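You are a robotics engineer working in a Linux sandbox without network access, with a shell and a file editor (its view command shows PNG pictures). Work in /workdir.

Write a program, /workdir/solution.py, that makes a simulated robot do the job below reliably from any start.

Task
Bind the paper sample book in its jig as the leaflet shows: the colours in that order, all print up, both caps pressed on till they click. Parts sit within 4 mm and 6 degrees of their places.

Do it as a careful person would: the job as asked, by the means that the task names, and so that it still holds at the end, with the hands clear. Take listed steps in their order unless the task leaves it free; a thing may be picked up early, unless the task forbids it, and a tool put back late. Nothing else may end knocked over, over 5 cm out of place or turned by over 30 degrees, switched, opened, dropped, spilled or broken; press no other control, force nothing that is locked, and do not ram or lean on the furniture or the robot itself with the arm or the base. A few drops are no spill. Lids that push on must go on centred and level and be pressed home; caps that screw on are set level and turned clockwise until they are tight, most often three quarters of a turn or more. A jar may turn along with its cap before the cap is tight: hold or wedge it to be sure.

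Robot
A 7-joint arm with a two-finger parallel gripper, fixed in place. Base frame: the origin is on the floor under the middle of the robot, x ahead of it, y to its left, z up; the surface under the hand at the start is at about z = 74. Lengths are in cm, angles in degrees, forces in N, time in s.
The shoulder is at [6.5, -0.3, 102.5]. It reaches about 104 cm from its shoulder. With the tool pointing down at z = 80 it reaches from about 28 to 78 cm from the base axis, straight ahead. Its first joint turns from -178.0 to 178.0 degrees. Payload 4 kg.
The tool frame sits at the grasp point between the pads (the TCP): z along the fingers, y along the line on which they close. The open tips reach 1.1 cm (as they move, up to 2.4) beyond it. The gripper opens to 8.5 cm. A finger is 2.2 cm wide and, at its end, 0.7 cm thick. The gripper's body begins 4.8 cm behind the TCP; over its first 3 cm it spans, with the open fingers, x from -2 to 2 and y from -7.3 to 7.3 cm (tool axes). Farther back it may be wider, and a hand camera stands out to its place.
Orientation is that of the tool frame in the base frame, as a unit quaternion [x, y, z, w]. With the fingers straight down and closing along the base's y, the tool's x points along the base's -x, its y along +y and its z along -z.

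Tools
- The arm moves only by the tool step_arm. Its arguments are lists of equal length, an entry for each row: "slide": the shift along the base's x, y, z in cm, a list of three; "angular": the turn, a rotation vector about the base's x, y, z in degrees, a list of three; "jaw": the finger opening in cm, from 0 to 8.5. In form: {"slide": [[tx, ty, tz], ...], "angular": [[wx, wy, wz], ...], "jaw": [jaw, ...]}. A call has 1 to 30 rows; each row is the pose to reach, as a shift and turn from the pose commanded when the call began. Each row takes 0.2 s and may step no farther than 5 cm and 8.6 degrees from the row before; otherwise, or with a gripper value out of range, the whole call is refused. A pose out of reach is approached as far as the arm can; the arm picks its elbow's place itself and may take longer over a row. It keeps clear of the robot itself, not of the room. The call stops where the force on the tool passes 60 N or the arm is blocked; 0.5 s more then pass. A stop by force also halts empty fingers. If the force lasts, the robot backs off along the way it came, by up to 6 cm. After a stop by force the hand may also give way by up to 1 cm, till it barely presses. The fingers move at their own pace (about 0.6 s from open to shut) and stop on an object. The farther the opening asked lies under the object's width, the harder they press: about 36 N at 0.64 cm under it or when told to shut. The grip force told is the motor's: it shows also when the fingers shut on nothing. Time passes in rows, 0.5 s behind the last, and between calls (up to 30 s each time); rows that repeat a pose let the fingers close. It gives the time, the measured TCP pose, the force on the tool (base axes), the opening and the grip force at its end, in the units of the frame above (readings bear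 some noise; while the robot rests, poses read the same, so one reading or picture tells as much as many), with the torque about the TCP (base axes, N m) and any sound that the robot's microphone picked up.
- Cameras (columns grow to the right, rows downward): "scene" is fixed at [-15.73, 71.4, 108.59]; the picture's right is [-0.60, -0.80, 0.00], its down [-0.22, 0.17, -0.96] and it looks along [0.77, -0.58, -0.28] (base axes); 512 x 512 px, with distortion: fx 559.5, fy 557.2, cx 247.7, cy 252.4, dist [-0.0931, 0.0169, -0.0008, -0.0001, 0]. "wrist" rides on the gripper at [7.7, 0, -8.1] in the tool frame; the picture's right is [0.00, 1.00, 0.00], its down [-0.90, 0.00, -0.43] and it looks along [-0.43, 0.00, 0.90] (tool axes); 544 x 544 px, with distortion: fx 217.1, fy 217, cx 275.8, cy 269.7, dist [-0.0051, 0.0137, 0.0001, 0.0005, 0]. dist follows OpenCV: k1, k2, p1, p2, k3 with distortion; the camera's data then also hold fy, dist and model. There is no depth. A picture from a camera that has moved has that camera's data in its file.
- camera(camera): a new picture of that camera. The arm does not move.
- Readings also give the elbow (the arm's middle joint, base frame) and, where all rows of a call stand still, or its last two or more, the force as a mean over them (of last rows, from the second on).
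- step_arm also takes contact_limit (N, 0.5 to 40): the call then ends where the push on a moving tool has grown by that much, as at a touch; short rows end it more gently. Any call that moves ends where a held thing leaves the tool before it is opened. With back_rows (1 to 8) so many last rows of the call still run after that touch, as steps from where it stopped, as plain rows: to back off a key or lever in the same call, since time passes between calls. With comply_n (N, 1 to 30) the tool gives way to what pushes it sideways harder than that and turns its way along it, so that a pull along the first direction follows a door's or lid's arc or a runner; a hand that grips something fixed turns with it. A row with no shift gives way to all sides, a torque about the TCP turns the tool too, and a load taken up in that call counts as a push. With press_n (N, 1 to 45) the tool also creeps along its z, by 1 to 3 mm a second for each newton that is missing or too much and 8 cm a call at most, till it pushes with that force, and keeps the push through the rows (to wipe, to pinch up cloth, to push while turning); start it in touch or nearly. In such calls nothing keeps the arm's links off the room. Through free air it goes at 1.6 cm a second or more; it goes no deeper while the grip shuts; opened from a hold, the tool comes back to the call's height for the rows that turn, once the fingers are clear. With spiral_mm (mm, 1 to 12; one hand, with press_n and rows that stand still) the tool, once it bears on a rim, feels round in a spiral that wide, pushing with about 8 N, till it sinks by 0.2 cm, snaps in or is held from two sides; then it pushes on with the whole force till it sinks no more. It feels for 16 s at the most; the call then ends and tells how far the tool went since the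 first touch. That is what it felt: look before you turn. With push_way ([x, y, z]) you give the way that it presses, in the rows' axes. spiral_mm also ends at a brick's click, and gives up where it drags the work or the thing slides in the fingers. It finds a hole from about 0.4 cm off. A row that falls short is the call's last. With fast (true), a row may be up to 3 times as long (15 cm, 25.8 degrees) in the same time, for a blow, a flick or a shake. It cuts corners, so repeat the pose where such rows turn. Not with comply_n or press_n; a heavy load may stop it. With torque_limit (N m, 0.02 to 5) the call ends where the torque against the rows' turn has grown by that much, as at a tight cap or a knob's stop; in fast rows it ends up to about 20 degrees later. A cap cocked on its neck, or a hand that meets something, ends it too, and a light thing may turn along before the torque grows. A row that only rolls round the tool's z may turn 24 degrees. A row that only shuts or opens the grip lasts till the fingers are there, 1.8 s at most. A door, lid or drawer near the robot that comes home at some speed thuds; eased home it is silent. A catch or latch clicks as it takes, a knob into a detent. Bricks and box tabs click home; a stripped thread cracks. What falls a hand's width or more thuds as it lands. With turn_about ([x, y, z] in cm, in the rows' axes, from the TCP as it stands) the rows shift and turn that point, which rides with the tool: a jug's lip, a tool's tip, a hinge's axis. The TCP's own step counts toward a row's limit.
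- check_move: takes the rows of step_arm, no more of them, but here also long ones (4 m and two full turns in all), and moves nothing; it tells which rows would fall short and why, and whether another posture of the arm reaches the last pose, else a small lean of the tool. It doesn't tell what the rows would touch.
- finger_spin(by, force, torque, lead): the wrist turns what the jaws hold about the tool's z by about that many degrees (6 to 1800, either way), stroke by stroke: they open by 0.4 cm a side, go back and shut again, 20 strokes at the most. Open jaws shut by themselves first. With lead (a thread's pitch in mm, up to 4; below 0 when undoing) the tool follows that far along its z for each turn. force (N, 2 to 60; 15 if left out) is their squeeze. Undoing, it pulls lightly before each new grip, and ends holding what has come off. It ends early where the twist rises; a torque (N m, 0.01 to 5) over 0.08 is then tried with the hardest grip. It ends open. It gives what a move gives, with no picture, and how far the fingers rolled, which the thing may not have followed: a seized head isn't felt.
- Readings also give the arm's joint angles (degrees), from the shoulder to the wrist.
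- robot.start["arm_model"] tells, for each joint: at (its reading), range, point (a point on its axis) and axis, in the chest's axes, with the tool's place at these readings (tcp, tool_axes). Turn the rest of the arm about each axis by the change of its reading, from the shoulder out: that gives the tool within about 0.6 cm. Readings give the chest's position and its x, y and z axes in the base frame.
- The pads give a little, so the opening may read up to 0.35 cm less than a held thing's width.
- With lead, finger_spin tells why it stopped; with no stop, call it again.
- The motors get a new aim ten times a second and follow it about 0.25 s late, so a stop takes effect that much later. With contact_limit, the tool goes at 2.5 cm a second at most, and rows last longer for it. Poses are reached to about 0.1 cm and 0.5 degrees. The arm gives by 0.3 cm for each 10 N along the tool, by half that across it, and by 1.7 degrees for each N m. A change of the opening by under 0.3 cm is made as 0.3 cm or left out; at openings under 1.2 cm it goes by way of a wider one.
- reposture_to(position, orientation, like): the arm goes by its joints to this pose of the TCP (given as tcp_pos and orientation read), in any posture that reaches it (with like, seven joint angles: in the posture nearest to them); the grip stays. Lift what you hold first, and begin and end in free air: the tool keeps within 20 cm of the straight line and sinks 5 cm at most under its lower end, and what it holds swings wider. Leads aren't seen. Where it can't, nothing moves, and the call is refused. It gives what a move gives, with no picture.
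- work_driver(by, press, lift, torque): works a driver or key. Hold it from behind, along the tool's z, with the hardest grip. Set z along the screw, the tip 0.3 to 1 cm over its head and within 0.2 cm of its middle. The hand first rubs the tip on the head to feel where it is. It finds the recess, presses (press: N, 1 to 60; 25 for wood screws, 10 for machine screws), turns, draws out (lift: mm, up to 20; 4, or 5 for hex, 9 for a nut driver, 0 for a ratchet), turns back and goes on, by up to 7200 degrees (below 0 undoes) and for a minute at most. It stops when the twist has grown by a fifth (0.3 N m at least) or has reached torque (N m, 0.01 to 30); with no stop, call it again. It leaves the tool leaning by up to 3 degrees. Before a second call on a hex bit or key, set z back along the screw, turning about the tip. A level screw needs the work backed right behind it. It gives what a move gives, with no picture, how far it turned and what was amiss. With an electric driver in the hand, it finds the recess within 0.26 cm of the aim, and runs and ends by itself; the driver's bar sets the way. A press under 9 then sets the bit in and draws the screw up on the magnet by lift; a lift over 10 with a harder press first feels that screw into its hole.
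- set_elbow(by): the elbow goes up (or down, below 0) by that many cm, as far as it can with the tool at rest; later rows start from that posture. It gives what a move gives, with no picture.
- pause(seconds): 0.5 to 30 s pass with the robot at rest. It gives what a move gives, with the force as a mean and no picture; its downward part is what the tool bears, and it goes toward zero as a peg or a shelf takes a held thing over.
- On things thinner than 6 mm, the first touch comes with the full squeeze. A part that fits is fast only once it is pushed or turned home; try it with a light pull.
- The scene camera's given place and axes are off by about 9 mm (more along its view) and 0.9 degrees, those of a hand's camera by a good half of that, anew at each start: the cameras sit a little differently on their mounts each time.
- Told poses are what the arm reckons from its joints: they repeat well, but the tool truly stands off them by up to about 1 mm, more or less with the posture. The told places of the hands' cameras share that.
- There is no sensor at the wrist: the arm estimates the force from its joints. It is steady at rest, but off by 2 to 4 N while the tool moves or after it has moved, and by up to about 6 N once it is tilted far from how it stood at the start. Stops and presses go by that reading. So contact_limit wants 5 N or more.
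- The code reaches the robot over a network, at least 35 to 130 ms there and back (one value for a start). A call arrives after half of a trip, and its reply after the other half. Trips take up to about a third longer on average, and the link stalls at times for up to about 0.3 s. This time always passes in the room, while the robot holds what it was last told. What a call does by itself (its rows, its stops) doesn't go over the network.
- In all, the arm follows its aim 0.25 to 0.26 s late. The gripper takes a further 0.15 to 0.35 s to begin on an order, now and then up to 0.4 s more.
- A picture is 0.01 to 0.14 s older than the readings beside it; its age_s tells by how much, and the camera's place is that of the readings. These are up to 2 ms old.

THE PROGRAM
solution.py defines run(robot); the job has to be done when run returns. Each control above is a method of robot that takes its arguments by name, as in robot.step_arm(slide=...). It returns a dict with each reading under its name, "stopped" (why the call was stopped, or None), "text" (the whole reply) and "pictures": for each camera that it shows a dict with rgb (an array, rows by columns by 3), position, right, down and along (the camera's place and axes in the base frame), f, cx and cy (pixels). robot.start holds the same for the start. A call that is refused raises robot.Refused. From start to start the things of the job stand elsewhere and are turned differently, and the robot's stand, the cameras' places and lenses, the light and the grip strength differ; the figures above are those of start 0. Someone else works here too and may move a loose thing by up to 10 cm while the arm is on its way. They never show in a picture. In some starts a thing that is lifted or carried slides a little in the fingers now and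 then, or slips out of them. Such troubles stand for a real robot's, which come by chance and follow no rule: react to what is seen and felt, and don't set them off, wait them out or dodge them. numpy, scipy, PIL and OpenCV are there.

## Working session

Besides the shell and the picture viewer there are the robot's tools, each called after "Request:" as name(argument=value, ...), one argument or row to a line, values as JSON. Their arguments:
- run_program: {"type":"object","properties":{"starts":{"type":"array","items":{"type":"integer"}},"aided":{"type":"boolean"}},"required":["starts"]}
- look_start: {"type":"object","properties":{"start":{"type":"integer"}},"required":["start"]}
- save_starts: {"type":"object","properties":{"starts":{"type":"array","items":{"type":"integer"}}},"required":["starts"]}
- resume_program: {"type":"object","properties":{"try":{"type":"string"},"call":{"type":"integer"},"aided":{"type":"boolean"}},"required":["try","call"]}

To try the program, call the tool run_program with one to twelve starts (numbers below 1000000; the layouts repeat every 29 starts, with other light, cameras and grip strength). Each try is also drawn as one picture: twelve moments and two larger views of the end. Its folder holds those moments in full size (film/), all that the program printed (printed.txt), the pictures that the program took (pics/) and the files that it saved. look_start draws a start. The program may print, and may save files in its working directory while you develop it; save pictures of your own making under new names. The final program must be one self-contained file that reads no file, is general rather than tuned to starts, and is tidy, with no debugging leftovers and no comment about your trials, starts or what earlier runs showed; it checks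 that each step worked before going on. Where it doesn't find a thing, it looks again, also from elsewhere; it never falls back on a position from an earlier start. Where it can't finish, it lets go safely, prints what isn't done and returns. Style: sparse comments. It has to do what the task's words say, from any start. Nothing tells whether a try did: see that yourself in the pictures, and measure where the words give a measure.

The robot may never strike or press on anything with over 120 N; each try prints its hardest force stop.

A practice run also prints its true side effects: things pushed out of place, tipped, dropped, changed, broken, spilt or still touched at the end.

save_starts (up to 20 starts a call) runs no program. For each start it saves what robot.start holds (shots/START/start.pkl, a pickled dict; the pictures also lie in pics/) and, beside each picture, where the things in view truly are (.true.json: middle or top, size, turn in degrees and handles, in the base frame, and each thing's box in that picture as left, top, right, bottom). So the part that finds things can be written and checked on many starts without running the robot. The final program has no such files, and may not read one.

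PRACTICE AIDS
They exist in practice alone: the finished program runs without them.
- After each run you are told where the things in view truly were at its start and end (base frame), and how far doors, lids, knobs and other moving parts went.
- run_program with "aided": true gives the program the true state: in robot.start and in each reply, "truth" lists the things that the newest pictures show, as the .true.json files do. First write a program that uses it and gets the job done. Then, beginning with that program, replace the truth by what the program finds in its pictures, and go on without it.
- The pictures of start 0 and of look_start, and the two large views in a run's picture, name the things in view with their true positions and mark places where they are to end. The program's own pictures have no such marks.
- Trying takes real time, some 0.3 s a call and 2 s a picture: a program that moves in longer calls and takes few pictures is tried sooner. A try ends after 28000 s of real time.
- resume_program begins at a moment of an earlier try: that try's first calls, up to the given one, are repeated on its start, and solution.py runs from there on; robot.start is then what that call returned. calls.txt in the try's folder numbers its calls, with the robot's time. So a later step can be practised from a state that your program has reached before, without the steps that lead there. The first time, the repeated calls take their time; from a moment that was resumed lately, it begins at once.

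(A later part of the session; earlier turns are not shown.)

```bash
cd /workdir && cat mk.sh && cat exp/full.py && cat src/a_head.py src/b_view.py src/c_brass.py
```

```text
#!/bin/bash
# usage: mk.sh experiment.py   -> solution.py = sources + hook + experiment
cd /workdir; cat src/[a-y]_*.py dev_hook.py "$1" > solution.py; python3 -m py_compile solution.py

def state_of(job):
    b = job.bench
    return dict(lens=job.arm.lens, floor=b.floor, tray=b.tray, jig=b.jig, slots=b.slots, holders=b.holders,
                parts=[(p.pose, p.sure, p.fitted) for p in b.posts + b.leaves + b.caps], tints=[l.tint for l in b.leaves], contrasts=[l.contrast for l in b.leaves], last=job.last_held and job.last_held.name, hints=[p.hint for p in b.parts], p=job.arm.p, R=job.arm.R, jaw=job.arm.jaw)

def restore(job, S):
    b = job.bench
    job.arm.lens = S['lens']; b.floor, b.tray, b.jig, b.slots, b.holders = (S[k] for k in ('floor', 'tray', 'jig', 'slots', 'holders'))
    job.arm.p, job.arm.R, job.arm.jaw = S['p'], S['R'], S['jaw']
    for part, (pose, sure, fitted) in zip(b.posts + b.leaves + b.caps, S['parts']):
        part.pose, part.sure, part.fitted = pose, sure, fitted
    for l, t in zip(b.leaves, S.get('tints', [np.zeros(3)] * 10)): l.tint = t
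    for l, t in zip(b.leaves, S.get('contrasts', [0.2] * 9 + [0.5])): l.contrast = t
    for p, t in zip(b.parts, S.get('hints', [None] * 14)): p.hint = t
    job.last_held = {p.name: p for p in b.parts}.get(S.get('last'))
    def once(): del b.locate_jig
    b.survey, b.locate_jig = lambda: None, once

RESUME = None
EXPERIMENT = None
INJECT, MOST = {}, 1
#INSERT

def run(robot):
    robot = Spy(robot)
    job = Binder(robot)
    states = {}
    robot.job, robot.inject, robot.most = job, INJECT, MOST
    see_to = job.see_to
    def spy(part, *a):
        states[robot.calls] = (robot.calls, _pickle.loads(_pickle.dumps(state_of(job))))
        states.setdefault(part.name, states[robot.calls])
        print('=== begin', part.name, robot.calls)
        return see_to(part, *a)
    job.see_to = spy
    if RESUME: restore(job, _pickle.loads(RESUME))
    try:
        if EXPERIMENT: EXPERIMENT(job)
        else: job.bind()
        say('finished')
    except Trouble as t:
        say('FAILED', t)
    finally:
        _pickle.dump(dict(state_of(job), states=states), open('state.pkl', 'wb'))
        print('lens', job.arm.lens, 'floor', job.bench.floor)
"""Binds the paper sample book: posts into the jig, ten leaves over them, two caps on top.

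Lengths are in cm, angles in degrees. A pose is a pair (position, rotation matrix).
"""
from contextlib import suppress
from dataclasses import dataclass
from itertools import product

import cv2
import numpy as np
from scipy.ndimage import gaussian_filter1d
from scipy.optimize import least_squares
from scipy.spatial.transform import Rotation

# The leaflet's order, from the bottom up, with each leaf's colour beside the tray's wood.
LEAVES = {
    'grey': (0.85, 0.88, 0.97), 'purple': (0.86, 0.66, 1.31), 'blue': (0.55, 0.91, 1.56),
    'green': (0.55, 1.04, 0.72), 'yellow': (1.33, 1.38, 0.67), 'orange': (1.29, 0.92, 0.51),
    'red': (1.21, 0.46, 0.49), 'pink': (1.34, 0.98, 1.32), 'white': (1.42, 1.56, 1.84),
    'black': (0.39, 0.42, 0.49)}
WOOD = np.array([1.12, 1.0, 0.83])

BENCH_Z = 74.0
HOLE_X, HOLE_Y = 5.55, 1.7
POST_LENGTH, POST_RADIUS, TIP_RADIUS = 7.6, 0.3, 0.2
HEAD_RADIUS, HEAD_HEIGHT = 0.8, 0.6
CAP_RADIUS, CAP_HEIGHT = 0.8, 1.2
CAMERA_AT = np.array([7.7, 0.0, -8.1])
UP = np.array([0.0, 0.0, 1.0])
ATTEMPTS = 10


@dataclass(frozen=True)
class Plate:
    """A box with its origin in the middle of its top; its two holes, if any, are at the +x end."""
    length: float
    width: float
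    height: float
    hole: float = 0.0
    round: bool = False


PAD = Plate(13.5, 5.6, 0.7, 0.36)
BOARD = Plate(13.5, 5.6, 0.3, 0.36)
JIG = Plate(18.0, 9.0, 2.2, 0.86)
TRAY = Plate(84.0, 32.0, 1.2)
RAIL = Plate(0.7, 9.5, 0.7)
HOLDER = Plate(2.8, 2.8, 0.7)
LEAFLET_ZONE = Plate(84.0, 20.0, 27.0)
RAIL_X, SOCKET_DEPTH = 3.7, 0.6
HOLES = np.array([[HOLE_X, HOLE_Y, 0.0], [HOLE_X, -HOLE_Y, 0.0]])


class Trouble(Exception):
    """A step did not work."""


class OutOfReach(Trouble):
    """The arm fell short of a pose."""


def plate_of(name):
    return BOARD if name in ('grey', 'black') else PAD


def unit(v):
    return v / np.linalg.norm(v, axis=-1, keepdims=True)


def turn(degrees):
    return cv2.Rodrigues(np.radians(np.array(degrees, float)))[0]


def squared(R):
    """The rotation matrix nearest to R."""
    return Rotation.from_matrix(R).as_matrix()


def turn_of(R):
    return Rotation.from_matrix(R).as_rotvec(degrees=True)


def heading(yaw):
    return np.array([np.cos(np.radians(yaw)), np.sin(np.radians(yaw)), 0.0])


def yaw_of(v):
    return np.degrees(np.arctan2(v[1], v[0]))


def wrap(angle):
    return (angle + 180) % 360 - 180


def at_height(p, z):
    return np.array([p[0], p[1], z])


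def gap(a, b):
    return np.hypot(a[0] - b[0], a[1] - b[1])


def level(p):
    return p, np.eye(3)


def raised(pose, by):
    return pose[0] + by * UP, pose[1]


def compose(a, b):
    return a[0] + a[1] @ b[0], a[1] @ b[1]


def inverse(pose):
    return -pose[1].T @ pose[0], pose[1].T


def spot(pose, x=0.0, y=0.0, z=0.0):
    return pose[0] + pose[1] @ [x, y, z]


def covers(plate, pose, p, margin=0.0):
    x, y, _ = spot(inverse(pose), *p)
    return abs(x) < plate.length / 2 + margin and abs(y) < plate.width / 2 + margin


def angle_between(a, b):
    return np.degrees(np.arccos(np.clip(unit(a) @ unit(b), -1, 1)))


def tool_yaw(R):
    return yaw_of(np.cross(UP, R[:, 1]))


def tool_axes(yaw, tilt=0.0):
    """Fingers down with the camera on the side of yaw; a positive tilt raises the camera."""
    return turn([0, 0, yaw]) @ turn([0, -tilt, 0]) @ np.diag([1.0, -1.0, -1.0])


def tip_reach(opening):
    return np.interp(opening, [0, 1.7, 2.5, 4.0, 5.65, 7.05, 8.5], [2.45, 2.46, 2.42, 2.29, 2.02, 1.67, 1.13])


def hidden(eye, points, boxes):
    """Whether one of the boxes stands between the eye and each of the points."""
    behind = np.zeros(points.shape[:-1], bool)
    for plate, (p, R) in boxes:
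        start, rays = (eye - p) @ R, (points - eye) @ R + 1e-9
        low = (0.15 - np.array([plate.length / 2, plate.width / 2, plate.height]) - start) / rays
        high = (np.array([plate.length / 2, plate.width / 2, 0]) - 0.15 - start) / rays
        behind |= np.minimum(low, high).max(-1).clip(0) < np.maximum(low, high).min(-1).clip(None, 1)
    return behind


class View:
    """A hand camera picture. lens holds the corrections: shift, turn, focal length, centre. blinds are boxes that hide things."""

    def __init__(self, picture, lens, tool, opening, blinds=()):
        self.rgb = picture['rgb'].astype(np.float32)
        self.brass = 600 * (self.rgb[..., :2].min(-1) - self.rgb[..., 2]) / (self.rgb.sum(-1) + 30)
        self.picture, self.tool, self.opening, self.blinds = picture, tool, opening, blinds
        axes = np.array([picture['right'], picture['down'], picture['along']], float).T
        self.told = np.array(picture['position'], float), squared(axes)
        self.dist = np.array(picture.get('dist', np.zeros(5)), float)
        self.correct(lens)

    def correct(self, lens):
        pic = self.picture
        self.p = self.told[0] + self.told[1] @ lens[:3]
        self.R = self.told[1] @ turn(lens[3:6])
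        self.f = np.array([pic['f'], pic.get('fy', pic['f'])]) + lens[6]
        self.c = np.array([pic['cx'], pic['cy']]) - 0.5 + lens[7:9]
        self.hand_uv = self.project(self.tool[0] + self.tool[1] @ [1.1, 0, tip_reach(self.opening)])

    def project(self, points):
        local = (np.asarray(points, float) - self.p) @ self.R
        depth = np.maximum(local[..., 2], 1e-3)
        x, y = np.clip(local[..., 0] / depth, -3, 3), np.clip(local[..., 1] / depth, -3, 3)
        k1, k2, p1, p2, k3 = self.dist
        r2 = x * x + y * y
        radial = 1 + r2 * (k1 + r2 * (k2 + r2 * k3))
        return self.c + self.f * np.stack([x * radial + 2 * p1 * x * y + p2 * (r2 + 2 * x * x),
                                           y * radial + 2 * p2 * x * y + p1 * (r2 + 2 * y * y)], -1)

    def clear(self, uv):
        """Whether pixels lie in the picture and are not hidden by the gripper."""
        inside = np.all((uv > 4) & (uv < np.array(self.rgb.shape[1::-1]) - 5), -1)
        across, below = np.abs(uv[..., 0] - self.hand_uv[0]), uv[..., 1] - self.hand_uv[1]
        inner = 8.1 * self.opening - 1
        outer = 9.3 * self.opening + 34 + 0.8 * np.maximum(below, 0)
        return inside & ((below < -2) | ((across < inner) & (below < 105)) | ((across > outer) & (below < 45)))

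    def hides(self, points):
        return hidden(self.p, points, self.blinds)

    def sample(self, uv, image=None):
        flat = uv.reshape(-1, uv.shape[-2], 2).astype(np.float32)
        image = self.rgb if image is None else image
        values = cv2.remap(image, flat, None, cv2.INTER_LINEAR, borderMode=cv2.BORDER_REPLICATE)
        return values.reshape(uv.shape[:-1] + image.shape[2:])

    def colour(self, points):
        """The median colour at those of the points that can be seen."""
        uv = self.project(points)
        seen = self.clear(uv)
        return np.median(self.sample(uv[seen]), 0) if seen.any() else np.full(3, np.nan)

    def chart(self, plane, radius, scale, image=None):
        """The x-y plane of a pose as seen from straight over it: places, colours, visibility."""
        steps = np.arange(-int(radius * scale), int(radius * scale) + 1) / scale
        places = plane[0] + np.stack(np.meshgrid(steps, steps), -1) @ plane[1][:, :2].T
        uv = self.project(places)
        return places, self.sample(uv, image), self.clear(uv) & ~self.hides(places)

    def edges(self, uv, normal, span, image):
        """The offset of the best edge along each normal, and how strong it is."""
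        steps = np.arange(-span - 1.5, span + 1.6, 0.25)
        profile = self.sample(uv[:, None] + steps[:, None] * normal[:, None], image)
        slope = 4 * gaussian_filter1d(profile, 2.4, axis=1, order=1, mode='nearest')
        strength = np.linalg.norm(slope, axis=-1) if slope.ndim == 3 else np.maximum(-slope, 0)
        left, mid, right = strength[:, :-2], strength[:, 1:-1], strength[:, 2:]
        steps = steps[1:-1]
        peaks = (mid >= left) & (mid > right) & (np.abs(steps) <= span)
        best = np.argmax(peaks * mid * np.exp(-0.7 * (steps / span) ** 2), 1)
        rows = np.arange(len(uv))
        a, b, c = left[rows, best], mid[rows, best], right[rows, best]
        offset = steps[best] + 0.125 * (c - a) / np.maximum(2 * b - a - c, 1e-6)
        return offset, b * peaks[rows, best]


def fit(views, outline, start, sigma, spans, channel=None, bloom=1e-3):
    """Fits a model to edges. outline(x, view) gives points, tangents, outward ways and weights.

    bloom is by how many pixels the whole outline may look too wide or too narrow.
    Returns the parameters and the share of the visible outline that lies on an edge.
    """
    start, sigma = np.array(start, float), np.array(sigma, float)
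    x, share = start.copy(), 0.0
    nudges = np.diag(np.minimum(sigma, 1.0) * 0.01)
    for span in spans:
        rows, offsets, weights, total = [], [], [], 0.0
        for view in views:
            points, tangent, outward, weight = outline(x, view)
            uv = view.project(points)
            weight = weight * (view.clear(uv) & ~view.hides(points))
            total += np.minimum(2 * weight, 1).sum()
            along = view.project(points + 0.01 * tangent) - uv
            normal = unit(along[:, ::-1] * [1, -1] + 1e-9)
            normal *= np.sign(np.sum(normal * (view.project(points + 0.01 * outward) - uv), 1))[:, None]
            offset, strength = view.edges(uv, normal, span, channel and channel(view, span))
            weight = weight * np.clip(strength / 4 - 0.5, 0, 1)
            moved = [view.project(outline(x + d, view)[0]) - uv for d in nudges]
            rows.append(np.sum(np.array(moved) * normal, -1).T / nudges.diagonal())
            offsets.append(np.where(weight > 0, offset, 0))
            weights.append(weight)
        J, offset, weight = np.vstack(rows), np.concatenate(offsets), np.concatenate(weights)
        J, prior, step = np.c_[J, np.ones(len(J))], np.r_[sigma, bloom] ** -2.0, np.zeros(len(x) + 1)
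        for scale in np.geomspace(span, max(span / 6, 0.3), 5):
            w = weight / (1 + ((offset - J @ step) / scale) ** 2) ** 2 / scale ** 2
            step = np.linalg.solve(J.T * w @ J + np.diag(prior), J.T * w @ offset + np.r_[start - x, 0] * prior)
        x += step[:-1]
        share = np.sum(np.minimum(2 * weight, 1) * (np.abs(offset - J @ step) < 0.8)) / max(total, 20)
    return x, share


def circle(centre, R, radius, count=24):
    angles = np.arange(count) * 2 * np.pi / count
    out = np.outer(np.cos(angles), R[:, 0]) + np.outer(np.sin(angles), R[:, 1])
    return centre + radius * out, np.cross(R[:, 2], out), out, np.ones(count)


def join(parts):
    return [np.concatenate(column) for column in zip(*parts)]


def plate_outline(plate, pose, view, holes=True):
    p, R = pose
    half = plate.length / 2, plate.width / 2
    parts = []
    for axis, sign in ((0, 1), (0, -1), (1, 1), (1, -1)):
        out, along = sign * R[:, axis], R[:, 1 - axis]
        steps = np.linspace(0.3 - half[1 - axis], half[1 - axis] - 0.3, 20 + 10 * axis)
        points = p + half[axis] * out + np.outer(steps, along)
        # A side face that shows as a sliver blurs the top's edge.
        sight = view.p - points
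        sliver = view.f[0] * plate.height * (sight @ out) / np.sum(sight ** 2, 1)
        weight = np.where(sliver < 0.5, 1.0, np.where(sliver < 4, 0.05, 0.5))
        parts.append((points, np.tile(along, (len(steps), 1)), np.tile(out, (len(steps), 1)), weight))
    if holes:
        parts += [circle(p + R @ hole, R, plate.hole) for hole in HOLES]
    return join(parts)


def fit_pose(views, outline, pose, sigma, spans, frame=None, **options):
    """Refines a pose; sigma bounds its shift and turn along the axes of frame, or along its own."""
    frame = frame or pose
    local = compose(inverse(frame), pose)

    def moved(x):
        return compose(compose(frame, (x[:3], turn(x[3:]))), local)

    x, share = fit(views, lambda x, view: outline(moved(x), view), np.zeros(6), sigma, spans, **options)
    p, R = moved(x)
    return (p, squared(R)), share


def fit_plate(views, plate, pose, sigma, spans, holes=True, **options):
    return fit_pose(views, lambda at, view: plate_outline(plate, at, view, holes), pose, sigma, spans, **options)


def find_rectangles(view, plate, plane, radius):
    """Poses in the plane at which all four sides of the plate's top lie on edges, the best first."""
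    scale = 4
    places, colours, seen = view.chart(plane, radius, scale)
    smooth = cv2.GaussianBlur(np.log(colours + 25), (0, 0), 0.7)
    gx, gy = cv2.Sobel(smooth, -1, 1, 0) / 8, cv2.Sobel(smooth, -1, 0, 1) / 8
    diff, mixed = np.sum(gx * gx - gy * gy, -1) * seen, np.sum(2 * gx * gy, -1) * seen
< truncated lines 369-378 >
...(ends, a, 1) * np.roll(ends, -a, 1)).clip(0) ** 0.25
        score = cv2.warpAffine(cv2.blur(score, (3, 3)), M, (size, size), flags=cv2.WARP_INVERSE_MAP | cv2.INTER_LINEAR)
        best_yaw[score > best] = yaw
        best = np.maximum(best, score)
    peaks = np.argwhere((best == cv2.dilate(best, np.ones((9, 9)))) & (best > 0.5))
    peaks = sorted(map(tuple, peaks), key=lambda ij: -best[ij])[:100]
    return [(places[ij], plane[1] @ turn([0, 0, best_yaw[ij]])) for ij in peaks]


def on_plate(pose, xs, ys):
    return pose[0] + np.array([[x, y, 0.0] for x in xs for y in ys]) @ pose[1].T


def hole_contrast(view, plate, pose):
    """How much darker than their surroundings the plate's holes are, the fainter of the two."""
    centres = pose[0] + HOLES @ pose[1].T
    if not view.clear(view.project(centres)).all():
        return 0.0
    shifts = on_plate((np.zeros(3), pose[1]), np.linspace(-0.4, 0.4, 5), np.linspace(-0.3, 0.3, 5))
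    centres = (centres[:, None] + shifts).reshape(-1, 1, 3)
    ring = circle(np.zeros(3), pose[1], 1.0, 10)[0]
    inner = view.sample(view.project(centres + 0.45 * plate.hole * ring)).sum(-1).mean(1)
    outer = np.percentile(view.sample(view.project(centres + (plate.hole + 0.4) * ring)).sum(-1), 20, axis=1)
    return (1 - inner / (outer + 1)).reshape(2, -1).min(0).max()


def name_leaf(view, pose):
    """The leaf that the colour within the rectangle fits best, and the misfit."""
    patches = np.log(1 + np.array([view.colour(on_plate(pose, np.linspace(x - 1.5, x + 1.5, 7), (y - 1, y, y + 1)))
                                   for x in (-4.6, 0, 4.6) for y in (-1.2, 1.2)]))
    if np.isnan(patches).any():
        return None, np.inf
    colour = np.median(patches, 0)
    around = view.sample(view.project(on_plate(pose, np.linspace(-12, 12, 25), np.linspace(-8, 8, 17))))
    tint = np.log(around / WOOD + 1e-3)
    woody = np.ptp(tint, axis=1) < 0.16
    light = np.percentile(tint[woody, 2], 60) if woody.sum() > 20 else np.log(185)
    gains = np.linspace(-0.7, 0.5, 25)
    misfits = {}
    for name, ratio in LEAVES.items():
        expected = np.minimum(np.log(WOOD * ratio) + light + gains[:, None], np.log(255))
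        misfits[name] = np.hypot(np.linalg.norm(colour - expected, axis=1), 0.5 * gains).min()
    name = min(misfits, key=misfits.get)
    return name, misfits[name] + np.median(np.abs(patches - colour).max(1))


def tint_of(view, pose):
    return np.log(1 + view.colour(on_plate(pose, np.linspace(-6, 4.5, 22), np.linspace(-2.4, 2.4, 9))))


def border_tints(view, pose):
    """The colours that show just inside a leaf's edges, where it has no print."""
    uv = view.project(np.vstack([on_plate(pose, np.linspace(-6, 4, 9), (-2.3, 2.3)), on_plate(pose, (-6.2, 6.2), (-0.6, 0, 0.6))]))
    return np.log(1 + view.sample(uv)[view.clear(uv)])


def tint_distance(tint, known):
    """The misfit of a tint to one that was seen in other light."""
    gains = np.linspace(-1.5, 1.5, 61)
    expected = np.minimum(known + gains[:, None], np.log(256))
    return np.hypot(np.linalg.norm(tint - expected, axis=1), 0.25 * gains).min()


def print_offset(view, pose):
    """How far along the leaf the light print on it lies."""
    xs, ys = np.linspace(-6, 6, 49), np.linspace(-2, 2, 17)
    red = view.sample(view.project(on_plate(pose, xs, ys)))[:, 0].reshape(len(xs), len(ys))
    ink = np.maximum(red - 1.3 * np.median(red), 0).sum(1)
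    return ink @ xs / (ink.sum() + 1e-6)


def print_contrast(view, pose):
    """How strongly fine marks stand out on the leaf."""
    uv = view.project(on_plate(pose, np.linspace(-6, 4, 51), np.linspace(-2, 2, 21))).reshape(51, 21, 2)
    shade = np.log(view.sample(uv).sum(-1) + 30)
    return np.percentile(np.abs(shade - cv2.medianBlur(shade, 5)) * view.clear(uv), 96)


def reversed_pose(pose):
    return pose[0], pose[1] @ turn([0, 0, 180])


def oriented(views, name, pose):
    """The leaf's pose with the holes at the right end, and how plainly that shows. The black board's print tells it."""
    def evidence(way):
        return sum(-print_offset(view, way) / 5 if name == 'black' else hole_contrast(view, PAD, way) for view in views)

    return max(((way, evidence(way)) for way in (pose, reversed_pose(pose))), key=lambda found: found[1])


def in_sight(view, plate, pose):
    rim = on_plate(pose, np.linspace(-0.55, 0.55, 5) * plate.length, (-plate.width / 2, plate.width / 2))
    return view.clear(view.project(rim)).all()


LEVEL, ROUGH = (0.5, 0.5, 1e-3, 1e-2, 1e-2, 4), (1.5, 1.5, 1.5, 1.5, 1.5, 4)


def find_leaves(view, centre, radius, rough=False):
    """Maps the names of the leaves that lie flat around centre (at their undersides) to poses.

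    With rough, their height is left open, as the camera's data may be off.
    """
    found, (sigma, spans) = {}, (ROUGH, (10, 6, 4, 2)) if rough else (LEVEL, (4, 2))
    for pose in find_rectangles(view, PAD, level(centre + 0.6 * UP), radius):
        name, misfit = name_leaf(view, pose)
        if name in found or misfit > 0.33 or not in_sight(view, PAD, pose):
            continue
        plate = plate_of(name)
        pose = at_height(pose[0], centre[2] + plate.height), pose[1]
        pose, share = fit_plate([view], plate, pose, sigma, spans, holes=False)
        pose, evidence = oriented([view], name, pose)
        if share > 0.45 and evidence > 0.12:
            found[name] = fit_plate([view], plate, pose, sigma, (2, 1.5))[0]
    return found


def shows_leaf(view, name, pose):
    named, misfit = name_leaf(view, pose)
    return named == name and misfit < 0.45 and angle_between(view.p - pose[0], pose[1][:, 2]) < 70


def find_leaf(views, name, planes, radius):
    """The pose near one of the planes that fits the named leaf best in all views, and its outline's share."""
    fits = [(None, 0.0)]
    for view, plane in product(views, planes):
        if angle_between(view.p - plane[0], plane[1][:, 2]) > 55:
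            continue
        for pose in find_rectangles(view, PAD, plane, radius)[:int(radius ** 2 / 15)]:
            if shows_leaf(view, name, pose):
                pose, share = fit_plate(views, plate_of(name), pose, (1, 1, 1.5, 10, 10, 5), (8, 5, 3, 1.5), holes=False)
                fits.append((pose, share * shows_leaf(view, name, pose)))
                break
    return max(fits, key=lambda found: found[1])


def find_jig(view, centre, radius):
    """The empty jig's pose, if it shows around centre (at its top)."""
    for pose in find_rectangles(view, JIG, level(centre), radius):
        top = view.sample(view.project(on_plate(pose, np.linspace(-7.5, 3.5, 8), np.linspace(-3, 3, 5))))
        steely = (np.ptp(top, axis=1) < 0.25 * top.max(1)) & (top[:, 2] > 0.88 * top[:, 0]) & (top.max(1) > 70)
        if steely.mean() < 0.85 or not in_sight(view, JIG, pose):
            continue
        pose, share = fit_plate([view], JIG, pose, LEVEL, (4, 2), holes=False)
        pose = max((pose, reversed_pose(pose)), key=lambda way: hole_contrast(view, JIG, way))
        if share > 0.45 and hole_contrast(view, JIG, pose) > 0.25:
            return fit_plate([view], JIG, pose, LEVEL, (2, 1.5))[0]
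    return None


def frame_along(axis):
    side = unit(np.cross(axis, [1.0, 0, 0] if abs(axis[0]) < 0.7 else [0, 1.0, 0]))
    return np.column_stack([side, np.cross(axis, side), axis])


def flanks(base, axis, radius, spots, view):
    """The two outlines of a cylinder's side, at the given distances along its axis."""
    sight = view.p - base
    sight -= axis * (sight @ axis)
    reach = np.linalg.norm(sight) + 1e-9
    lean = min(radius / reach, 1.0)
    parts = []
    for sign in (-1, 1):
        out = (lean * sight + sign * np.sqrt(1 - lean ** 2) * np.cross(axis, sight)) / reach
        parts.append((base + np.outer(spots, axis) + radius * out, np.tile(axis, (len(spots), 1)),
                      np.tile(out, (len(spots), 1)), np.full(len(spots), float(lean < 0.5))))
    return join(parts)


def rim(centre, R, facing, radius, view):
    """The part of a cylinder's rim that stands against the background; facing is +1 or -1 along z."""
    points, tangent, out, _ = circle(centre, R, radius, 32)
    sight, end = unit(view.p - points), facing * R[:, 2]
    side, face = np.sum(sight * out, 1), sight @ end
    outward = out * np.abs(face)[:, None] + end * np.abs(side)[:, None]
    return points, tangent, outward, 1.0 * (side * face < 0.02)


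def silhouette(points, centre, view, count=40):
    """The outline of a small convex body that is given by points on it."""
    ray = centre - view.p
    side = unit(np.cross(view.R[:, 1], ray))
    normals = circle(np.zeros(3), np.column_stack([side, np.cross(unit(ray), side), unit(ray)]), 1.0, 3 * count)[0]
    flat = (points - view.p) * (ray @ ray / ((points - view.p) @ ray))[:, None] - ray
    ways = normals[::3]
    reach = (flat @ normals.T).max(0) / np.maximum(ways @ normals.T, 1e-6)
    out = normals[reach.argmin(1)]
    return centre + reach.min(1)[:, None] * ways, np.cross(unit(ray), out), out, np.ones(count)


def turned_outline(profile, pose, view):
    return silhouette(np.vstack([circle(spot(pose, z=z), pose[1], radius, 32)[0] for radius, z in profile]), pose[0], view)


def cap_outline(pose, view):
    """A cap's pose has its origin at the middle and z towards the domed end."""
    return turned_outline(((CAP_RADIUS, -0.6), (CAP_RADIUS, 0.38), (0.72, 0.47), (0.5, 0.55), (0.2, 0.6)), pose, view)


def stub_outline(pose, view):
    """The end of a post that stands out of the full book, with the origin just under its tip."""
    points, tangent, outward, _ = turned_outline(((POST_RADIUS, -0.5), (POST_RADIUS, 0.05), (TIP_RADIUS, 0.2)), pose, view)
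    return points, tangent, outward, 1.0 * (outward[:, 2] > -0.12)


def by_hue(view, span):
    return view.brass


def by_hue_first(view, span):
    """Brass stands out best by its hue, but its edge lies more truly in the plain picture."""
    return view.brass if span > 1.5 else None


def stands_out(view, p):
    """Whether there is a small brass thing at p."""
    inner, outer = (np.median(view.sample(view.project(circle(p, view.R, radius)[0]), view.brass)) for radius in (0.45, 1.5))
    return inner > outer + 20


def bore_contrast(view, centre, R):
    inner, outer = (view.sample(view.project(circle(centre, R, radius, 16)[0]))[:, :2].sum(1) for radius in (0.17, 0.57))
    return 1 - np.percentile(inner, 30) / np.percentile(outer, 15)


def find_tip(view, expected, radius):
    """Where a post's flat tip shows as a light disc in a darker ring, or None."""
    steps = np.linspace(-radius, radius, int(radius / 0.02) + 1)
    centres = on_plate((expected, np.eye(3)), steps, steps)
    ring, green = circle(np.zeros(3), np.eye(3), 1.0, 16)[0], np.ascontiguousarray(view.rgb[..., 1])
    inner, outer = (np.log(view.sample(view.project(centres[:, None] + r * ring), green) + 20) for r in (0.13, 0.27))
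    contrast = np.minimum(inner - outer, 0.2).mean(1) - inner.std(1)
    best = centres[np.argmax(contrast)]
    x, share = fit([view], lambda x, _: circle(best + [x[0], x[1], 0], np.eye(3), TIP_RADIUS + x[2]),
                   np.zeros(3), (0.05, 0.05, 0.02), (1.5, 1), lambda *_: green)
    print('  disc', best + [x[0], x[1], 0] - expected, round(x[2], 3), round(contrast.max(), 2), round(share, 2))
    return best + [x[0], x[1], 0] if contrast.max() > 0.04 and share > 0.6 else None


def shaft_outline(pose, view):
    return flanks(pose[0], pose[1][:, 2], POST_RADIUS, np.linspace(2, POST_LENGTH - 0.5, 20), view)


def post_outline(pose, view, sunk=False):
    """A post's pose has its origin under the head and z along the shaft."""
    p, R = pose
    axis = R[:, 2]
    shoulder = p + HEAD_HEIGHT * axis
    head = circle(shoulder, R, HEAD_RADIUS, 32) if sunk else rim(shoulder, R, 1, HEAD_RADIUS, view)
    toward = unit(np.cross(axis, np.cross(view.p - p, axis)))
    behind_shaft = (head[2] @ toward < 0) & (np.abs((head[0] - p) @ np.cross(axis, toward)) < POST_RADIUS + 0.15)
    parts = [head[:3] + (head[3] * ~behind_shaft,)]
    if not sunk:
        parts.append(rim(p, R, -1, HEAD_RADIUS, view))
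    spots = np.linspace(HEAD_HEIGHT + 0.3, POST_LENGTH - 0.5, 24)
    shaft = flanks(p, axis, POST_RADIUS, spots, view)
    ray = shaft[0] - view.p
    beyond = view.p + ray * ((shoulder - view.p) @ axis / (ray @ axis + 1e-9))[:, None]
    shaft[3] *= np.linalg.norm(beyond - shoulder, axis=1) > HEAD_RADIUS + 0.1
    return join(parts + [shaft])


def brass_spots(views, centre, radius, heights):
    """Places where all views that see them show a small brass thing, with scores, the best first."""
    scale, spots = 5, []
    disc = cv2.getStructuringElement(cv2.MORPH_ELLIPSE, (17, 17))
    for z in heights:
        total, least, count = 0, np.inf, 0
        for view in views:
            places, brass, seen = view.chart(level(at_height(centre, z)), radius, scale, view.brass)
            brass = cv2.GaussianBlur(brass, (0, 0), 0.8)
            blob = cv2.GaussianBlur(cv2.morphologyEx(brass, cv2.MORPH_TOPHAT, disc), (0, 0), 2.2)
            seen &= np.linalg.norm((places - view.p)[..., :2], axis=-1) < 1.2 * (view.p[2] - z)
            seen = cv2.erode(seen.astype(np.uint8), np.ones((5, 5))) > 0
            total, count = total + blob * seen, count + seen
            least = np.minimum(least, np.where(seen, blob, np.inf))
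        score = np.where(count > 0, 0.7 * least + 0.3 * total / np.maximum(count, 1), 0).astype(np.float32)
        for ij in map(tuple, np.argwhere((score == cv2.dilate(score, disc)) & (score > 18))):
            spots.append((score[ij], places[ij]))
    kept = []
    for score, place in sorted(spots, key=lambda spot: -spot[0]):
        if all(gap(place, other) > 1.5 for _, other in kept):
            kept.append((score, place))
    return kept


def shaft_from(views, head):
    """The level way from a lying post's head along which its shaft shows best."""
    ways = np.array([heading(yaw) for yaw in range(0, 360, 3)])
    lines = head + np.linspace(1.5, 6, 10)[:, None] * (ways - 0.07 * UP)[:, None]
    score = 0
    for view in views:
        left, middle, right = (view.sample(view.project(lines + aside * np.cross(UP, ways)[:, None]), view.brass) for aside in (-1, 0, 1))
        score += np.percentile(middle - (left + right) / 2, 30, axis=1)
    return ways[np.argmax(score)]


def has_shaft(views, pose):
    """Whether a thin brass rod runs along the pose's z."""
    axis = pose[1][:, 2]
    line = pose[0] + np.outer(np.linspace(2.5, 6.5, 9), axis)
    ridges = []
    for view in views:
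        side = np.cross(axis, view.p - pose[0])
        if np.linalg.norm(side) < 4 or not view.clear(view.project(line)).all():
            continue
        band = view.sample(view.project(line[:, None] + np.outer(np.linspace(-1.2, 1.2, 25), unit(side))), view.brass)
        ridges.append(np.median(band[:, 7:18].max(1) - np.maximum(band[:, :3].mean(1), band[:, -3:].mean(1))))
    return bool(ridges) and np.median(ridges) > 15
```

```bash
cd /workdir && cat src/d_arm.py src/e_calib.py
```

```text
WRIST, REACH = 30.95, 72.3


class Kinematics:
    def __init__(self, start):
        model = start['arm_model']
        self.at = np.array(model['at'], float)
        self.low, self.high = np.array(model['range'], float).T
        self.point = np.array(model['point'], float) + start['chest position']
        self.axis = unit(np.array(model['axis'], float))
        self.tcp = np.array(model['tcp'], float) + start['chest position']
        self.axes = squared(np.array(model['tool_axes'], float).T)
        self.shoulder = at_height(self.point[0], self.point[1][2])

    def forward(self, q):
        R, t, points, axes = np.eye(3), np.zeros(3), [], []
        for axis, point, angle in zip(self.axis, self.point, q - self.at):
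            points.append(R @ point + t)
            axes.append(R @ axis)
            step = turn(axis * angle)
            t, R = t + R @ (point - step @ point), R @ step
        return R @ self.tcp + t, R @ self.axes, np.array(points), np.array(axes)

    def solve(self, p, R, q):
        free = [0, 1, 3, 4, 5, 6]
        for _ in range(40):
            tcp, tool, points, axes = self.forward(q)
            error = np.r_[p - tcp, 30 * cv2.Rodrigues(R @ tool.T)[0].ravel()]
            if np.abs(error).max() < 0.01:
                return wrap(q)
            J = np.c_[np.cross(axes, tcp - points), 30 * axes].T[:, free]
            step = np.degrees(np.linalg.solve(J.T @ J + 0.5 * np.eye(6), J.T @ error))
            q[free] += step * min(1, 25 / np.abs(step).max())
        return None

    def posture(self, p, R):
        """An elbow-up posture for the pose, clear of the joints' ends, or None."""
        azimuth = yaw_of(p - WRIST * R[:, 2] - self.shoulder)
        roll = np.degrees(np.arctan2(-R[0, 1], R[1, 1])) - azimuth + 180
        for swing in (0, 20, -20, 40, -40, 60, -60, 80, -80):
            q = self.solve(p, R, np.array([azimuth + swing / 2, 35, swing, 75, 0, 70, roll], float))
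            if q is None and swing == 0:
                return None
            if q is not None and q[3] > 13 and np.all((q > self.low + 12) & (q < self.high - 12)):
                return q
        return None


class Arm:
    """Keeps track of the commanded pose (p, R), which the rows of a call start from."""

    def __init__(self, robot):
        self.robot, self.reading = robot, robot.start
        self.kinematics = Kinematics(robot.start)
        self.p, self.R = self.pose
        self.jaw = 8.5
        self.lens = np.zeros(9)
        self.clicked = False

    @property
    def pose(self):
        return np.array(self.reading['tcp_pos'], float), Rotation.from_quat(self.reading['orientation']).as_matrix()

    @property
    def opening(self):
        return self.reading['gripper_width']

    def wrist(self, p, R):
        return p - WRIST * R[:, 2] - self.kinematics.shoulder

    def azimuth(self, p):
        return yaw_of(p - self.kinematics.shoulder)

    def within(self, p, R, spare=0.0):
        return np.linalg.norm(self.wrist(p, R)) < REACH + 0.5 - spare

    def reaches(self, p, R, spare=0.0):
        return self.within(p, R, spare) and self.kinematics.posture(p, R) is not None

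    def drawn_in(self, p, R):
        """p, shifted level towards the base as far as the arm's reach demands."""
        wrist = self.wrist(p, R)
        most = np.sqrt(max(REACH ** 2 - wrist[2] ** 2, 1))
        return p - at_height(wrist, 0) * max(0, 1 - most / np.hypot(*wrist[:2]))

    def follow(self, poses, jaw=None, **options):
        """Runs through the poses, a row each. Returns False where a touch that was asked for ends it."""
        self.jaw = self.jaw if jaw is None else jaw
        size = 30 if np.allclose(poses[0][1], poses[-1][1], atol=0.2) and len(poses) <= 30 else 24
        for first in range(0, len(poses), size):
            rows = poses[first:first + size]
            self.reading = self.robot.step_arm(slide=[(p - self.p).tolist() for p, _ in rows],
                                               angular=[turn_of(R @ self.R.T).tolist() for _, R in rows],
                                               jaw=[float(self.jaw)] * len(rows), **options)
            text, stopped = self.reading['text'], self.reading['stopped']
            self.clicked |= any(line.startswith('heard') and ('snap' in line or 'click' in line) for line in text.splitlines())
            self.p, self.R = self.pose if stopped or 'out of reach' in text else rows[-1]
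            if stopped and 'left the tool' in stopped:
                raise Trouble('it slipped out of the fingers')
            if stopped and options:
                return False
            if stopped:
                raise Trouble(f'the arm was stopped ({stopped})')
            if np.linalg.norm(self.p - rows[-1][0]) > 1 or np.linalg.norm(turn_of(self.R @ rows[-1][1].T)) > 4:
                raise OutOfReach('the arm does not reach there')
        return True

    def move(self, p=None, R=None, jaw=None, pace=3.0, hold=1, **options):
        """Moves in a straight line, by pace cm a row."""
        shift = np.zeros(3) if p is None else p - self.p
        swing = np.zeros(3) if R is None else turn_of(R @ self.R.T)
        count = max(1, int(np.ceil(max(np.linalg.norm(shift) / pace, np.linalg.norm(swing) / 7))))
        shares = np.r_[np.arange(1, count + 1) / count, np.ones(hold)]
        return self.follow([(self.p + s * shift, turn(s * swing) @ self.R) for s in shares], jaw, **options)

    def settle(self, p, R, point):
        """Goes to the pose and takes out what remains of the error at a point of the tool frame."""
        self.move(p, R, pace=1.0)
        for _ in range(3):
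            error = spot((p, R), *point) - spot(self.pose, *point)
            if np.hypot(*error[:2]) < 0.03:
                break
            self.move(self.p + 0.8 * at_height(error, 0))

    def touch(self, z, pace=0.25, force=6):
        """Goes down until z. Tells whether it met something on the way."""
        return not self.move(at_height(self.p, z), pace=pace, contact_limit=force)

    def press(self, force):
        """Pushes down on what the tool touches. The way slants inward, as the loaded arm gives outward."""
        self.move(self.p - 3.5 * UP - 0.6 * heading(self.azimuth(self.p)), pace=0.15, contact_limit=force)

    def grip(self, jaw):
        self.move(jaw=jaw, hold=3)

    def rise(self, z, pace=3.0):
        """Goes straight up to z, or as straight as the reach allows."""
        if z > self.p[2] + 0.05:
            heights = np.linspace(self.p[2], z, int((z - self.p[2]) / pace) + 2)[1:]
            self.follow([(self.drawn_in(at_height(self.p, h), self.R), self.R) for h in np.r_[heights, z]])

    def unwind(self):
        """Goes by the joints to a plain posture high over the bench, out of any that is twisted."""
        with suppress(OutOfReach):
            self.rise(self.p[2] + 7)
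        azimuth = float(np.clip(self.azimuth(self.p), -30, 75))
        p = at_height(self.kinematics.shoulder + 48 * heading(azimuth), BENCH_Z + 34)
        try:
            self.reading = self.robot.reposture_to(position=p.tolist(), like=[azimuth, 20, 0, 80, 0, 80, 0],
                                                   orientation=Rotation.from_matrix(tool_axes(azimuth)).as_quat().tolist())
        except self.robot.Refused as refusal:
            raise Trouble(f'the arm cannot unwind ({refusal})') from refusal
        self.p, self.R = self.pose

    def withdraw(self, z):
        try:
            self.rise(z)
        except OutOfReach:
            self.unwind()

    def arc(self, p, R):
        """The rows of a way round the base on which the last joint stays off its ends."""
        ends = []
        for at, axes in ((self.p, self.R), (p, R)):
            wrist, yaw = self.wrist(at, axes), tool_yaw(axes)
            ends.append([np.hypot(*wrist[:2]), yaw_of(wrist), at[2], wrap(yaw - yaw_of(wrist)), turn([0, 0, -yaw]) @ axes])
        (*start, lean), (*end, last_lean) = ends
        start[3] += 360 * round((self.reading['joint angles'][6] - start[3]) / 360)
        end[3] = min((r for r in end[3] + np.array([-360, 0, 360]) if abs(r) < 190), key=lambda r: abs(r - start[3]))
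        tip = turn_of(last_lean @ lean.T)

        def pose_at(share):
            radius, azimuth, z, roll = np.add(start, share * np.subtract(end, start))
            axes = turn([0, 0, azimuth + roll]) @ turn(share * tip) @ lean
            at = at_height(self.kinematics.shoulder + radius * heading(azimuth) + WRIST * axes[:, 2], z)
            return self.drawn_in(at, axes), axes

        for count in range(1, 200):
            poses = [pose_at(share) for share in np.linspace(0, 1, count + 1)]
            if all(np.linalg.norm(b[0] - a[0]) < 3.5 and np.linalg.norm(turn_of(b[1] @ a[1].T)) < 7
                   for a, b in zip(poses, poses[1:])):
                return poses[1:] + poses[-1:]

    def travel(self, p, R, safe_z, jaw=None):
        """Goes to the pose with the TCP at safe_z or higher on the way across."""
        self.withdraw(safe_z)
        if abs(self.reading['joint angles'][4]) > 135 or self.reading['joint angles'][5] < -20:
            with suppress(Trouble):
                self.unwind()
        over = at_height(p, max(p[2], safe_z))
        try:
            self.follow(self.arc(over, R), jaw)
        except OutOfReach:
            self.unwind()
            self.follow(self.arc(over, R), jaw)
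        if p[2] < safe_z - 0.05:
            self.move(self.drawn_in(p, R))

    def look(self, blinds):
        picture = self.robot.camera(camera='wrist')['pictures']['wrist']
        return View(picture, self.lens, self.pose, self.opening, blinds)


def hole_marks(view, plate, pose):
    """Pixels of the middles of the plate's holes, each fitted on its own, by the hole's number."""
    marks = {}
    for number, hole in enumerate(HOLES):
        x, share = fit([view], lambda x, _: circle(spot(pose, *(hole + [x[0], x[1], 0])), pose[1], plate.hole + x[2]),
                       np.zeros(3), (0.2, 0.2, 0.05), (2, 1.5, 1))
        if share > 0.8:
            marks[number] = view.project(spot(pose, *(hole + [x[0], x[1], 0])))
    return marks


def agreed(poses):
    """The poses that agree with the best supported one."""
    groups = [[b for b in poses if gap(a[0], b[0]) < 2.5 and angle_between(a[1][:, 0], b[1][:, 0]) < 10] for a in poses]
    return max(groups, key=len, default=[])


def calibrate(views, sightings):
    """Finds the camera's corrections from the leaves' holes. Returns them and the rails' height."""
    points, heights, seen = [], [], []
    for name in LEAVES:
        poses = agreed([found[name] for found in sightings if name in found])
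        marks = [(index, hole_marks(view, plate_of(name), found[name])) for index, (view, found) in enumerate(zip(views, sightings))
                 if any(found.get(name) is pose for pose in poses) and np.linalg.norm(found[name][0] - view.p) < 45]
        for number, hole in enumerate(HOLES):
            pixels = [(index, len(points), *found[number]) for index, found in marks if number in found]
            if len(pixels) > 2:
                points.append(np.median([spot(pose, *hole) for pose in poses], 0))
                heights.append(plate_of(name).height)
                seen += pixels
    print('calibrating on', len(seen))
    if len(seen) < 12:
        raise Trouble('too few holes show to calibrate the camera')
    points, seen = np.array(points), np.array(seen)
    rows = [seen[seen[:, 0] == index] for index in range(len(views))]

    def misfit(x):
        places, errors = points + x[9:].reshape(-1, 3), [x[:9] * np.repeat([0.3, 0.3, 0.5], 3), 0.05 * x[9:]]
        for view, row in zip(views, rows):
            view.correct(x[:9])
            errors.append((view.project(places[row[:, 1].astype(int)]) - row[:, 2:]).ravel())
        return np.concatenate(errors)

    x = least_squares(misfit, np.zeros(9 + points.size), loss='soft_l1', f_scale=0.3, max_nfev=40).x
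    misfit(x)
    return x[:9], np.median(points[:, 2] + x[11::3] - heights)
```

```bash
cd /workdir && cat src/f_parts.py
```

```text
def hand_points(opening, shut):
    """Points all over the hand and its camera, in the tool frame, from the one opening to the other."""
    finger = ((0, 0), (0.35, 0), (0.7, 0), (0, 0.8), (0.85, 0.8), (0, 1.6), (1.0, 1.6), (1.3, 2.6), (1.8, 3.6), (2.6, 4.6))
    points = [(x, side * (width / 2 + out), tip_reach(width) - back) for width in (opening, shut) for side in (-1, 1)
              for x in np.linspace(-1.1, 1.1, 4) for out, back in finger]
    points += [(x, y, -4.8) for x in (-2, 0, 2) for y in np.linspace(-7.3, 7.3, 15)]
    points += [(*(4.6 * heading(a))[:2], -z) for a in range(0, 360, 20) for z in range(9, 34, 2)]
    points += [(x, y, z) for x in (5, 7, 9.3) for y in np.linspace(-6, 6, 11) for z in (-7.5, -10.5)]
    return np.array(points)


def pad_middle(tilt, depth, opening):
    """Where the fingers bear on a thing, in the tool frame, if their lowest corner is depth under that."""
    sin, cos = abs(np.sin(np.radians(tilt))) + 1e-9, np.cos(np.radians(tilt))
    across = min(depth / sin, 2.2)
    back = (2 * depth - across * sin) / cos / 2
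    return np.array([np.sign(tilt) * (across / 2 - 1.1), 0, tip_reach(opening) - back])


def fingertip_z(tool, opening):
    return min(spot(tool, x, 0, tip_reach(opening))[2] for x in (-1.1, 1.1))


def grip_at(point, R, local):
    return point - R @ local, R


def corners_of(length, width, bottom, top):
    return np.array(list(product((-length / 2, length / 2), (-width / 2, width / 2), (bottom, top))))


class Part:
    """A thing to be handled. pose is where it was last seen; sure is whether it should still be there.

    sway and play bound a fit on the bench and in the fingers; slides are the (ahead, down, pitch) tried after a shift there.
    corners are those of a box round it, and top is where a finger may bear on it as it lies.
    """
    squeeze, least_share, bloom = 0.0, 0.5, 0.3

    def __init__(self, name):
        self.name, self.pose, self.hint = name, None, None
        self.sure = self.in_hand = self.fitted = False

    def channel(self, pose):
        return by_hue_first

    def fit(self, views, pose, sigma, spans, **options):
        return fit_pose(views, self.outline, pose, sigma, spans, channel=self.channel(pose), bloom=self.bloom, **options)

    def firm(self, grip):
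        return grip

    def gripped(self, held):
        return held[0] * [1, 0, 1], held[1]


class Leaf(Part):
    bloom = 1e-3
    width, squeeze, openings = PAD.width, PAD.width - 0.8, (7.2, 6.5)
    corners = corners_of(PAD.length, PAD.width, -PAD.height, 0)
    sway, play, least_share = (0.5, 0.5, 0.15, 1, 0.6, 4), (0.5, 0.2, 0.3, 1, 4, 1), 0.68
    slides = [(x, z, pitch) for x in (-0.6, 0, 0.6) for z in (0, 0.4, 0.8, 1.2) for pitch in (-12, -6, 0, 6, 12)]

    def __init__(self, name):
        super().__init__(name)
        self.plate, self.tint, self.contrast = plate_of(name), None, None

    @property
    def top(self):
        return self.pose[0]

    def channel(self, pose):
        return None

    def outline(self, pose, view):
        return plate_outline(self.plate, pose, view)

    def boxes(self):
        return [(self.plate, self.pose)]

    def grips(self, yaws, tilts):
        """(cost, tool pose) for grips across the width; at yaw 0 the camera is over the holes."""
        deepest = self.plate.height + 0.4
        for yaw in yaws:
            for tilt in tilts:
                for depth in deepest + np.array([0.2] * (tilt > 25) + [0, -0.18, -0.33, -0.46, -0.58]):
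                    for x in np.linspace(-3.5, 3.5, 15):
                        cost = abs(tilt) / 12 + abs(x) / 2 + 6 * (deepest - depth) + abs(yaw - 180 * round(yaw / 180)) / 2.5
                        yield cost, grip_at(spot(self.pose, x), self.pose[1] @ tool_axes(yaw, tilt), pad_middle(tilt, depth, self.width))

    def firm(self, grip):
        """Fingertips that cannot get below the leaf have to bear on what it lies on, or they ride up over its edges."""
        short = fingertip_z(grip, self.width) + self.plate.height
        return raised(grip, -(short + 0.18) * (short > 0))

    def gripped(self, held):
        """The closing fingers square the leaf between them."""
        pivot = np.array([0, 0, tip_reach(self.width) - 0.7])
        side = held[1][:, 1] * np.sign(held[1][1, 1])
        square = turn(np.degrees(np.cross(side, [0, 1, 0])))
        return super().gripped((pivot + square @ (held[0] - pivot), square @ held[1]))


class Post(Part):
    width, openings = 2 * POST_RADIUS, (2.6, 1.8)
    corners = corners_of(2 * HEAD_RADIUS, 2 * HEAD_RADIUS, 0, POST_LENGTH)
    sway, play = (0.15, 0.15, 0.03, 0.5, 0.5, 1e-2), (0.05, 0.1, 0.03, 0.5, 2, 1e-2)
    slides = [(0, 0, pitch) for pitch in range(-16, 17, 2)]

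    @property
    def standing(self):
        return self.pose[1][2, 2] > 0.9

    @property
    def top(self):
        return spot(self.pose, z=HEAD_HEIGHT / 2) + HEAD_RADIUS * UP

    def channel(self, pose):
        """In the plain picture, the edges of a lying post are lost in its shadow."""
        return by_hue_first if self.in_hand or pose[1][2, 2] > 0.9 else by_hue

    def outline(self, pose, view):
        return post_outline(pose, view, sunk=pose[1][2, 2] > 0.9 and not self.in_hand)

    def boxes(self):
        return [(Plate(0.7, 0.7, 0, round=self.standing), (spot(self.pose, z=z) + 0.3 * UP, np.eye(3))) for z in np.linspace(0, POST_LENGTH - 0.3, 8)]

    def grips(self, azimuth, tilts):
        """(cost, tool pose) for grips on the shaft; tilts are those for a lying post, the best first."""
        if self.standing:
            point = spot(self.pose, z=POST_LENGTH - 1.5)
            for swing, tilt in product(range(-135, 136, 15), (0, 12, 24, 36)):
                yield abs(swing) / 60 + tilt / 12, grip_at(point, tool_axes(azimuth + swing, tilt), pad_middle(tilt, 1.4, self.width))
            return
        for way, tilt, z, depth in product((-1, 1), tilts, (2.2, 3, 4, 5, 6), (0.55, 0.43, 0.32, 0.22)):
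            R = tool_axes(yaw_of(way * self.pose[1][:, 2]), tilt)
            cost = tilts.index(tilt) / 2 + abs(z - 4) / 3 + 0.6 / depth ** 1.5
            yield cost, grip_at(spot(self.pose, z=z), R, pad_middle(tilt, depth, self.width))


class Cap(Part):
    width, openings = CAP_RADIUS + CAP_HEIGHT / 2, (3.2, 2.4)
    corners = corners_of(2 * CAP_RADIUS, 2 * CAP_RADIUS, -CAP_HEIGHT / 2, CAP_HEIGHT / 2)
    sway, play = (0.2, 0.2, 0.02, 1, 1, 1e-2), (0.1, 0.1, 0.02, 0.1, 1, 1e-2)
    slides = []

    @property
    def upright(self):
        return self.pose[1][2, 2] > 0.8

    @property
    def top(self):
        return self.pose[0] + CAP_RADIUS * UP

    def outline(self, pose, view):
        return cap_outline(pose, view)

    def boxes(self):
        size = 2 * (CAP_RADIUS if abs(self.pose[1][2, 2]) > 0.9 else 1.0)
        return [(Plate(size, size, 0, round=True), (self.pose[0] + 0.7 * UP, np.eye(3)))]

    def fit(self, views, pose, sigma, spans, **options):
        """Shadows and highlights hide parts of a cap's outline, in hue others than in the plain picture."""
        plain = super().fit(views, pose, sigma, spans, **options)
        hue = fit_pose(views, self.outline, pose, sigma, spans, channel=by_hue, bloom=self.bloom, **options)
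        pose = hue[0] if hue[1] > plain[1] + 0.1 else plain[0]
        return pose, (plain[1] + hue[1]) / 2 * any(stands_out(view, pose[0]) for view in views)

    def grips(self, azimuth, tilts, any_way=False):
        """(cost, tool pose); with any_way, a lying cap may also be taken off its middle or by its ends."""
        axis = self.pose[1][:, 2]
        if abs(axis[2]) < 0.6:
            yaws = [(6 * (swing % 180 > 0), yaw_of(axis) + swing) for swing in range(0, 360, 90 if any_way else 180)]
            depths, shifts = (0.6, 0.45), (0, 0.3, 0.6, 0.9) if any_way else (0,)
        else:
            yaws, depths, shifts = [(0, azimuth + swing) for swing in range(-165, 181, 15)], (0.42, 0.3), (0, 0.35, 0.6)
        for (cost, yaw), tilt, depth, shift in product(yaws, tilts, depths, shifts):
            cost += abs(wrap(yaw - azimuth)) / 120 + abs(tilt - tilts[0]) / 15 + 2 * shift - 4 * depth
            for x in {shift, -shift} if tilt == 0 or shift == 0 or (any_way and shift < 0.7) else ():
                yield cost, grip_at(self.pose[0] + x * heading(yaw), tool_axes(yaw, tilt), pad_middle(tilt, depth, self.width))
```

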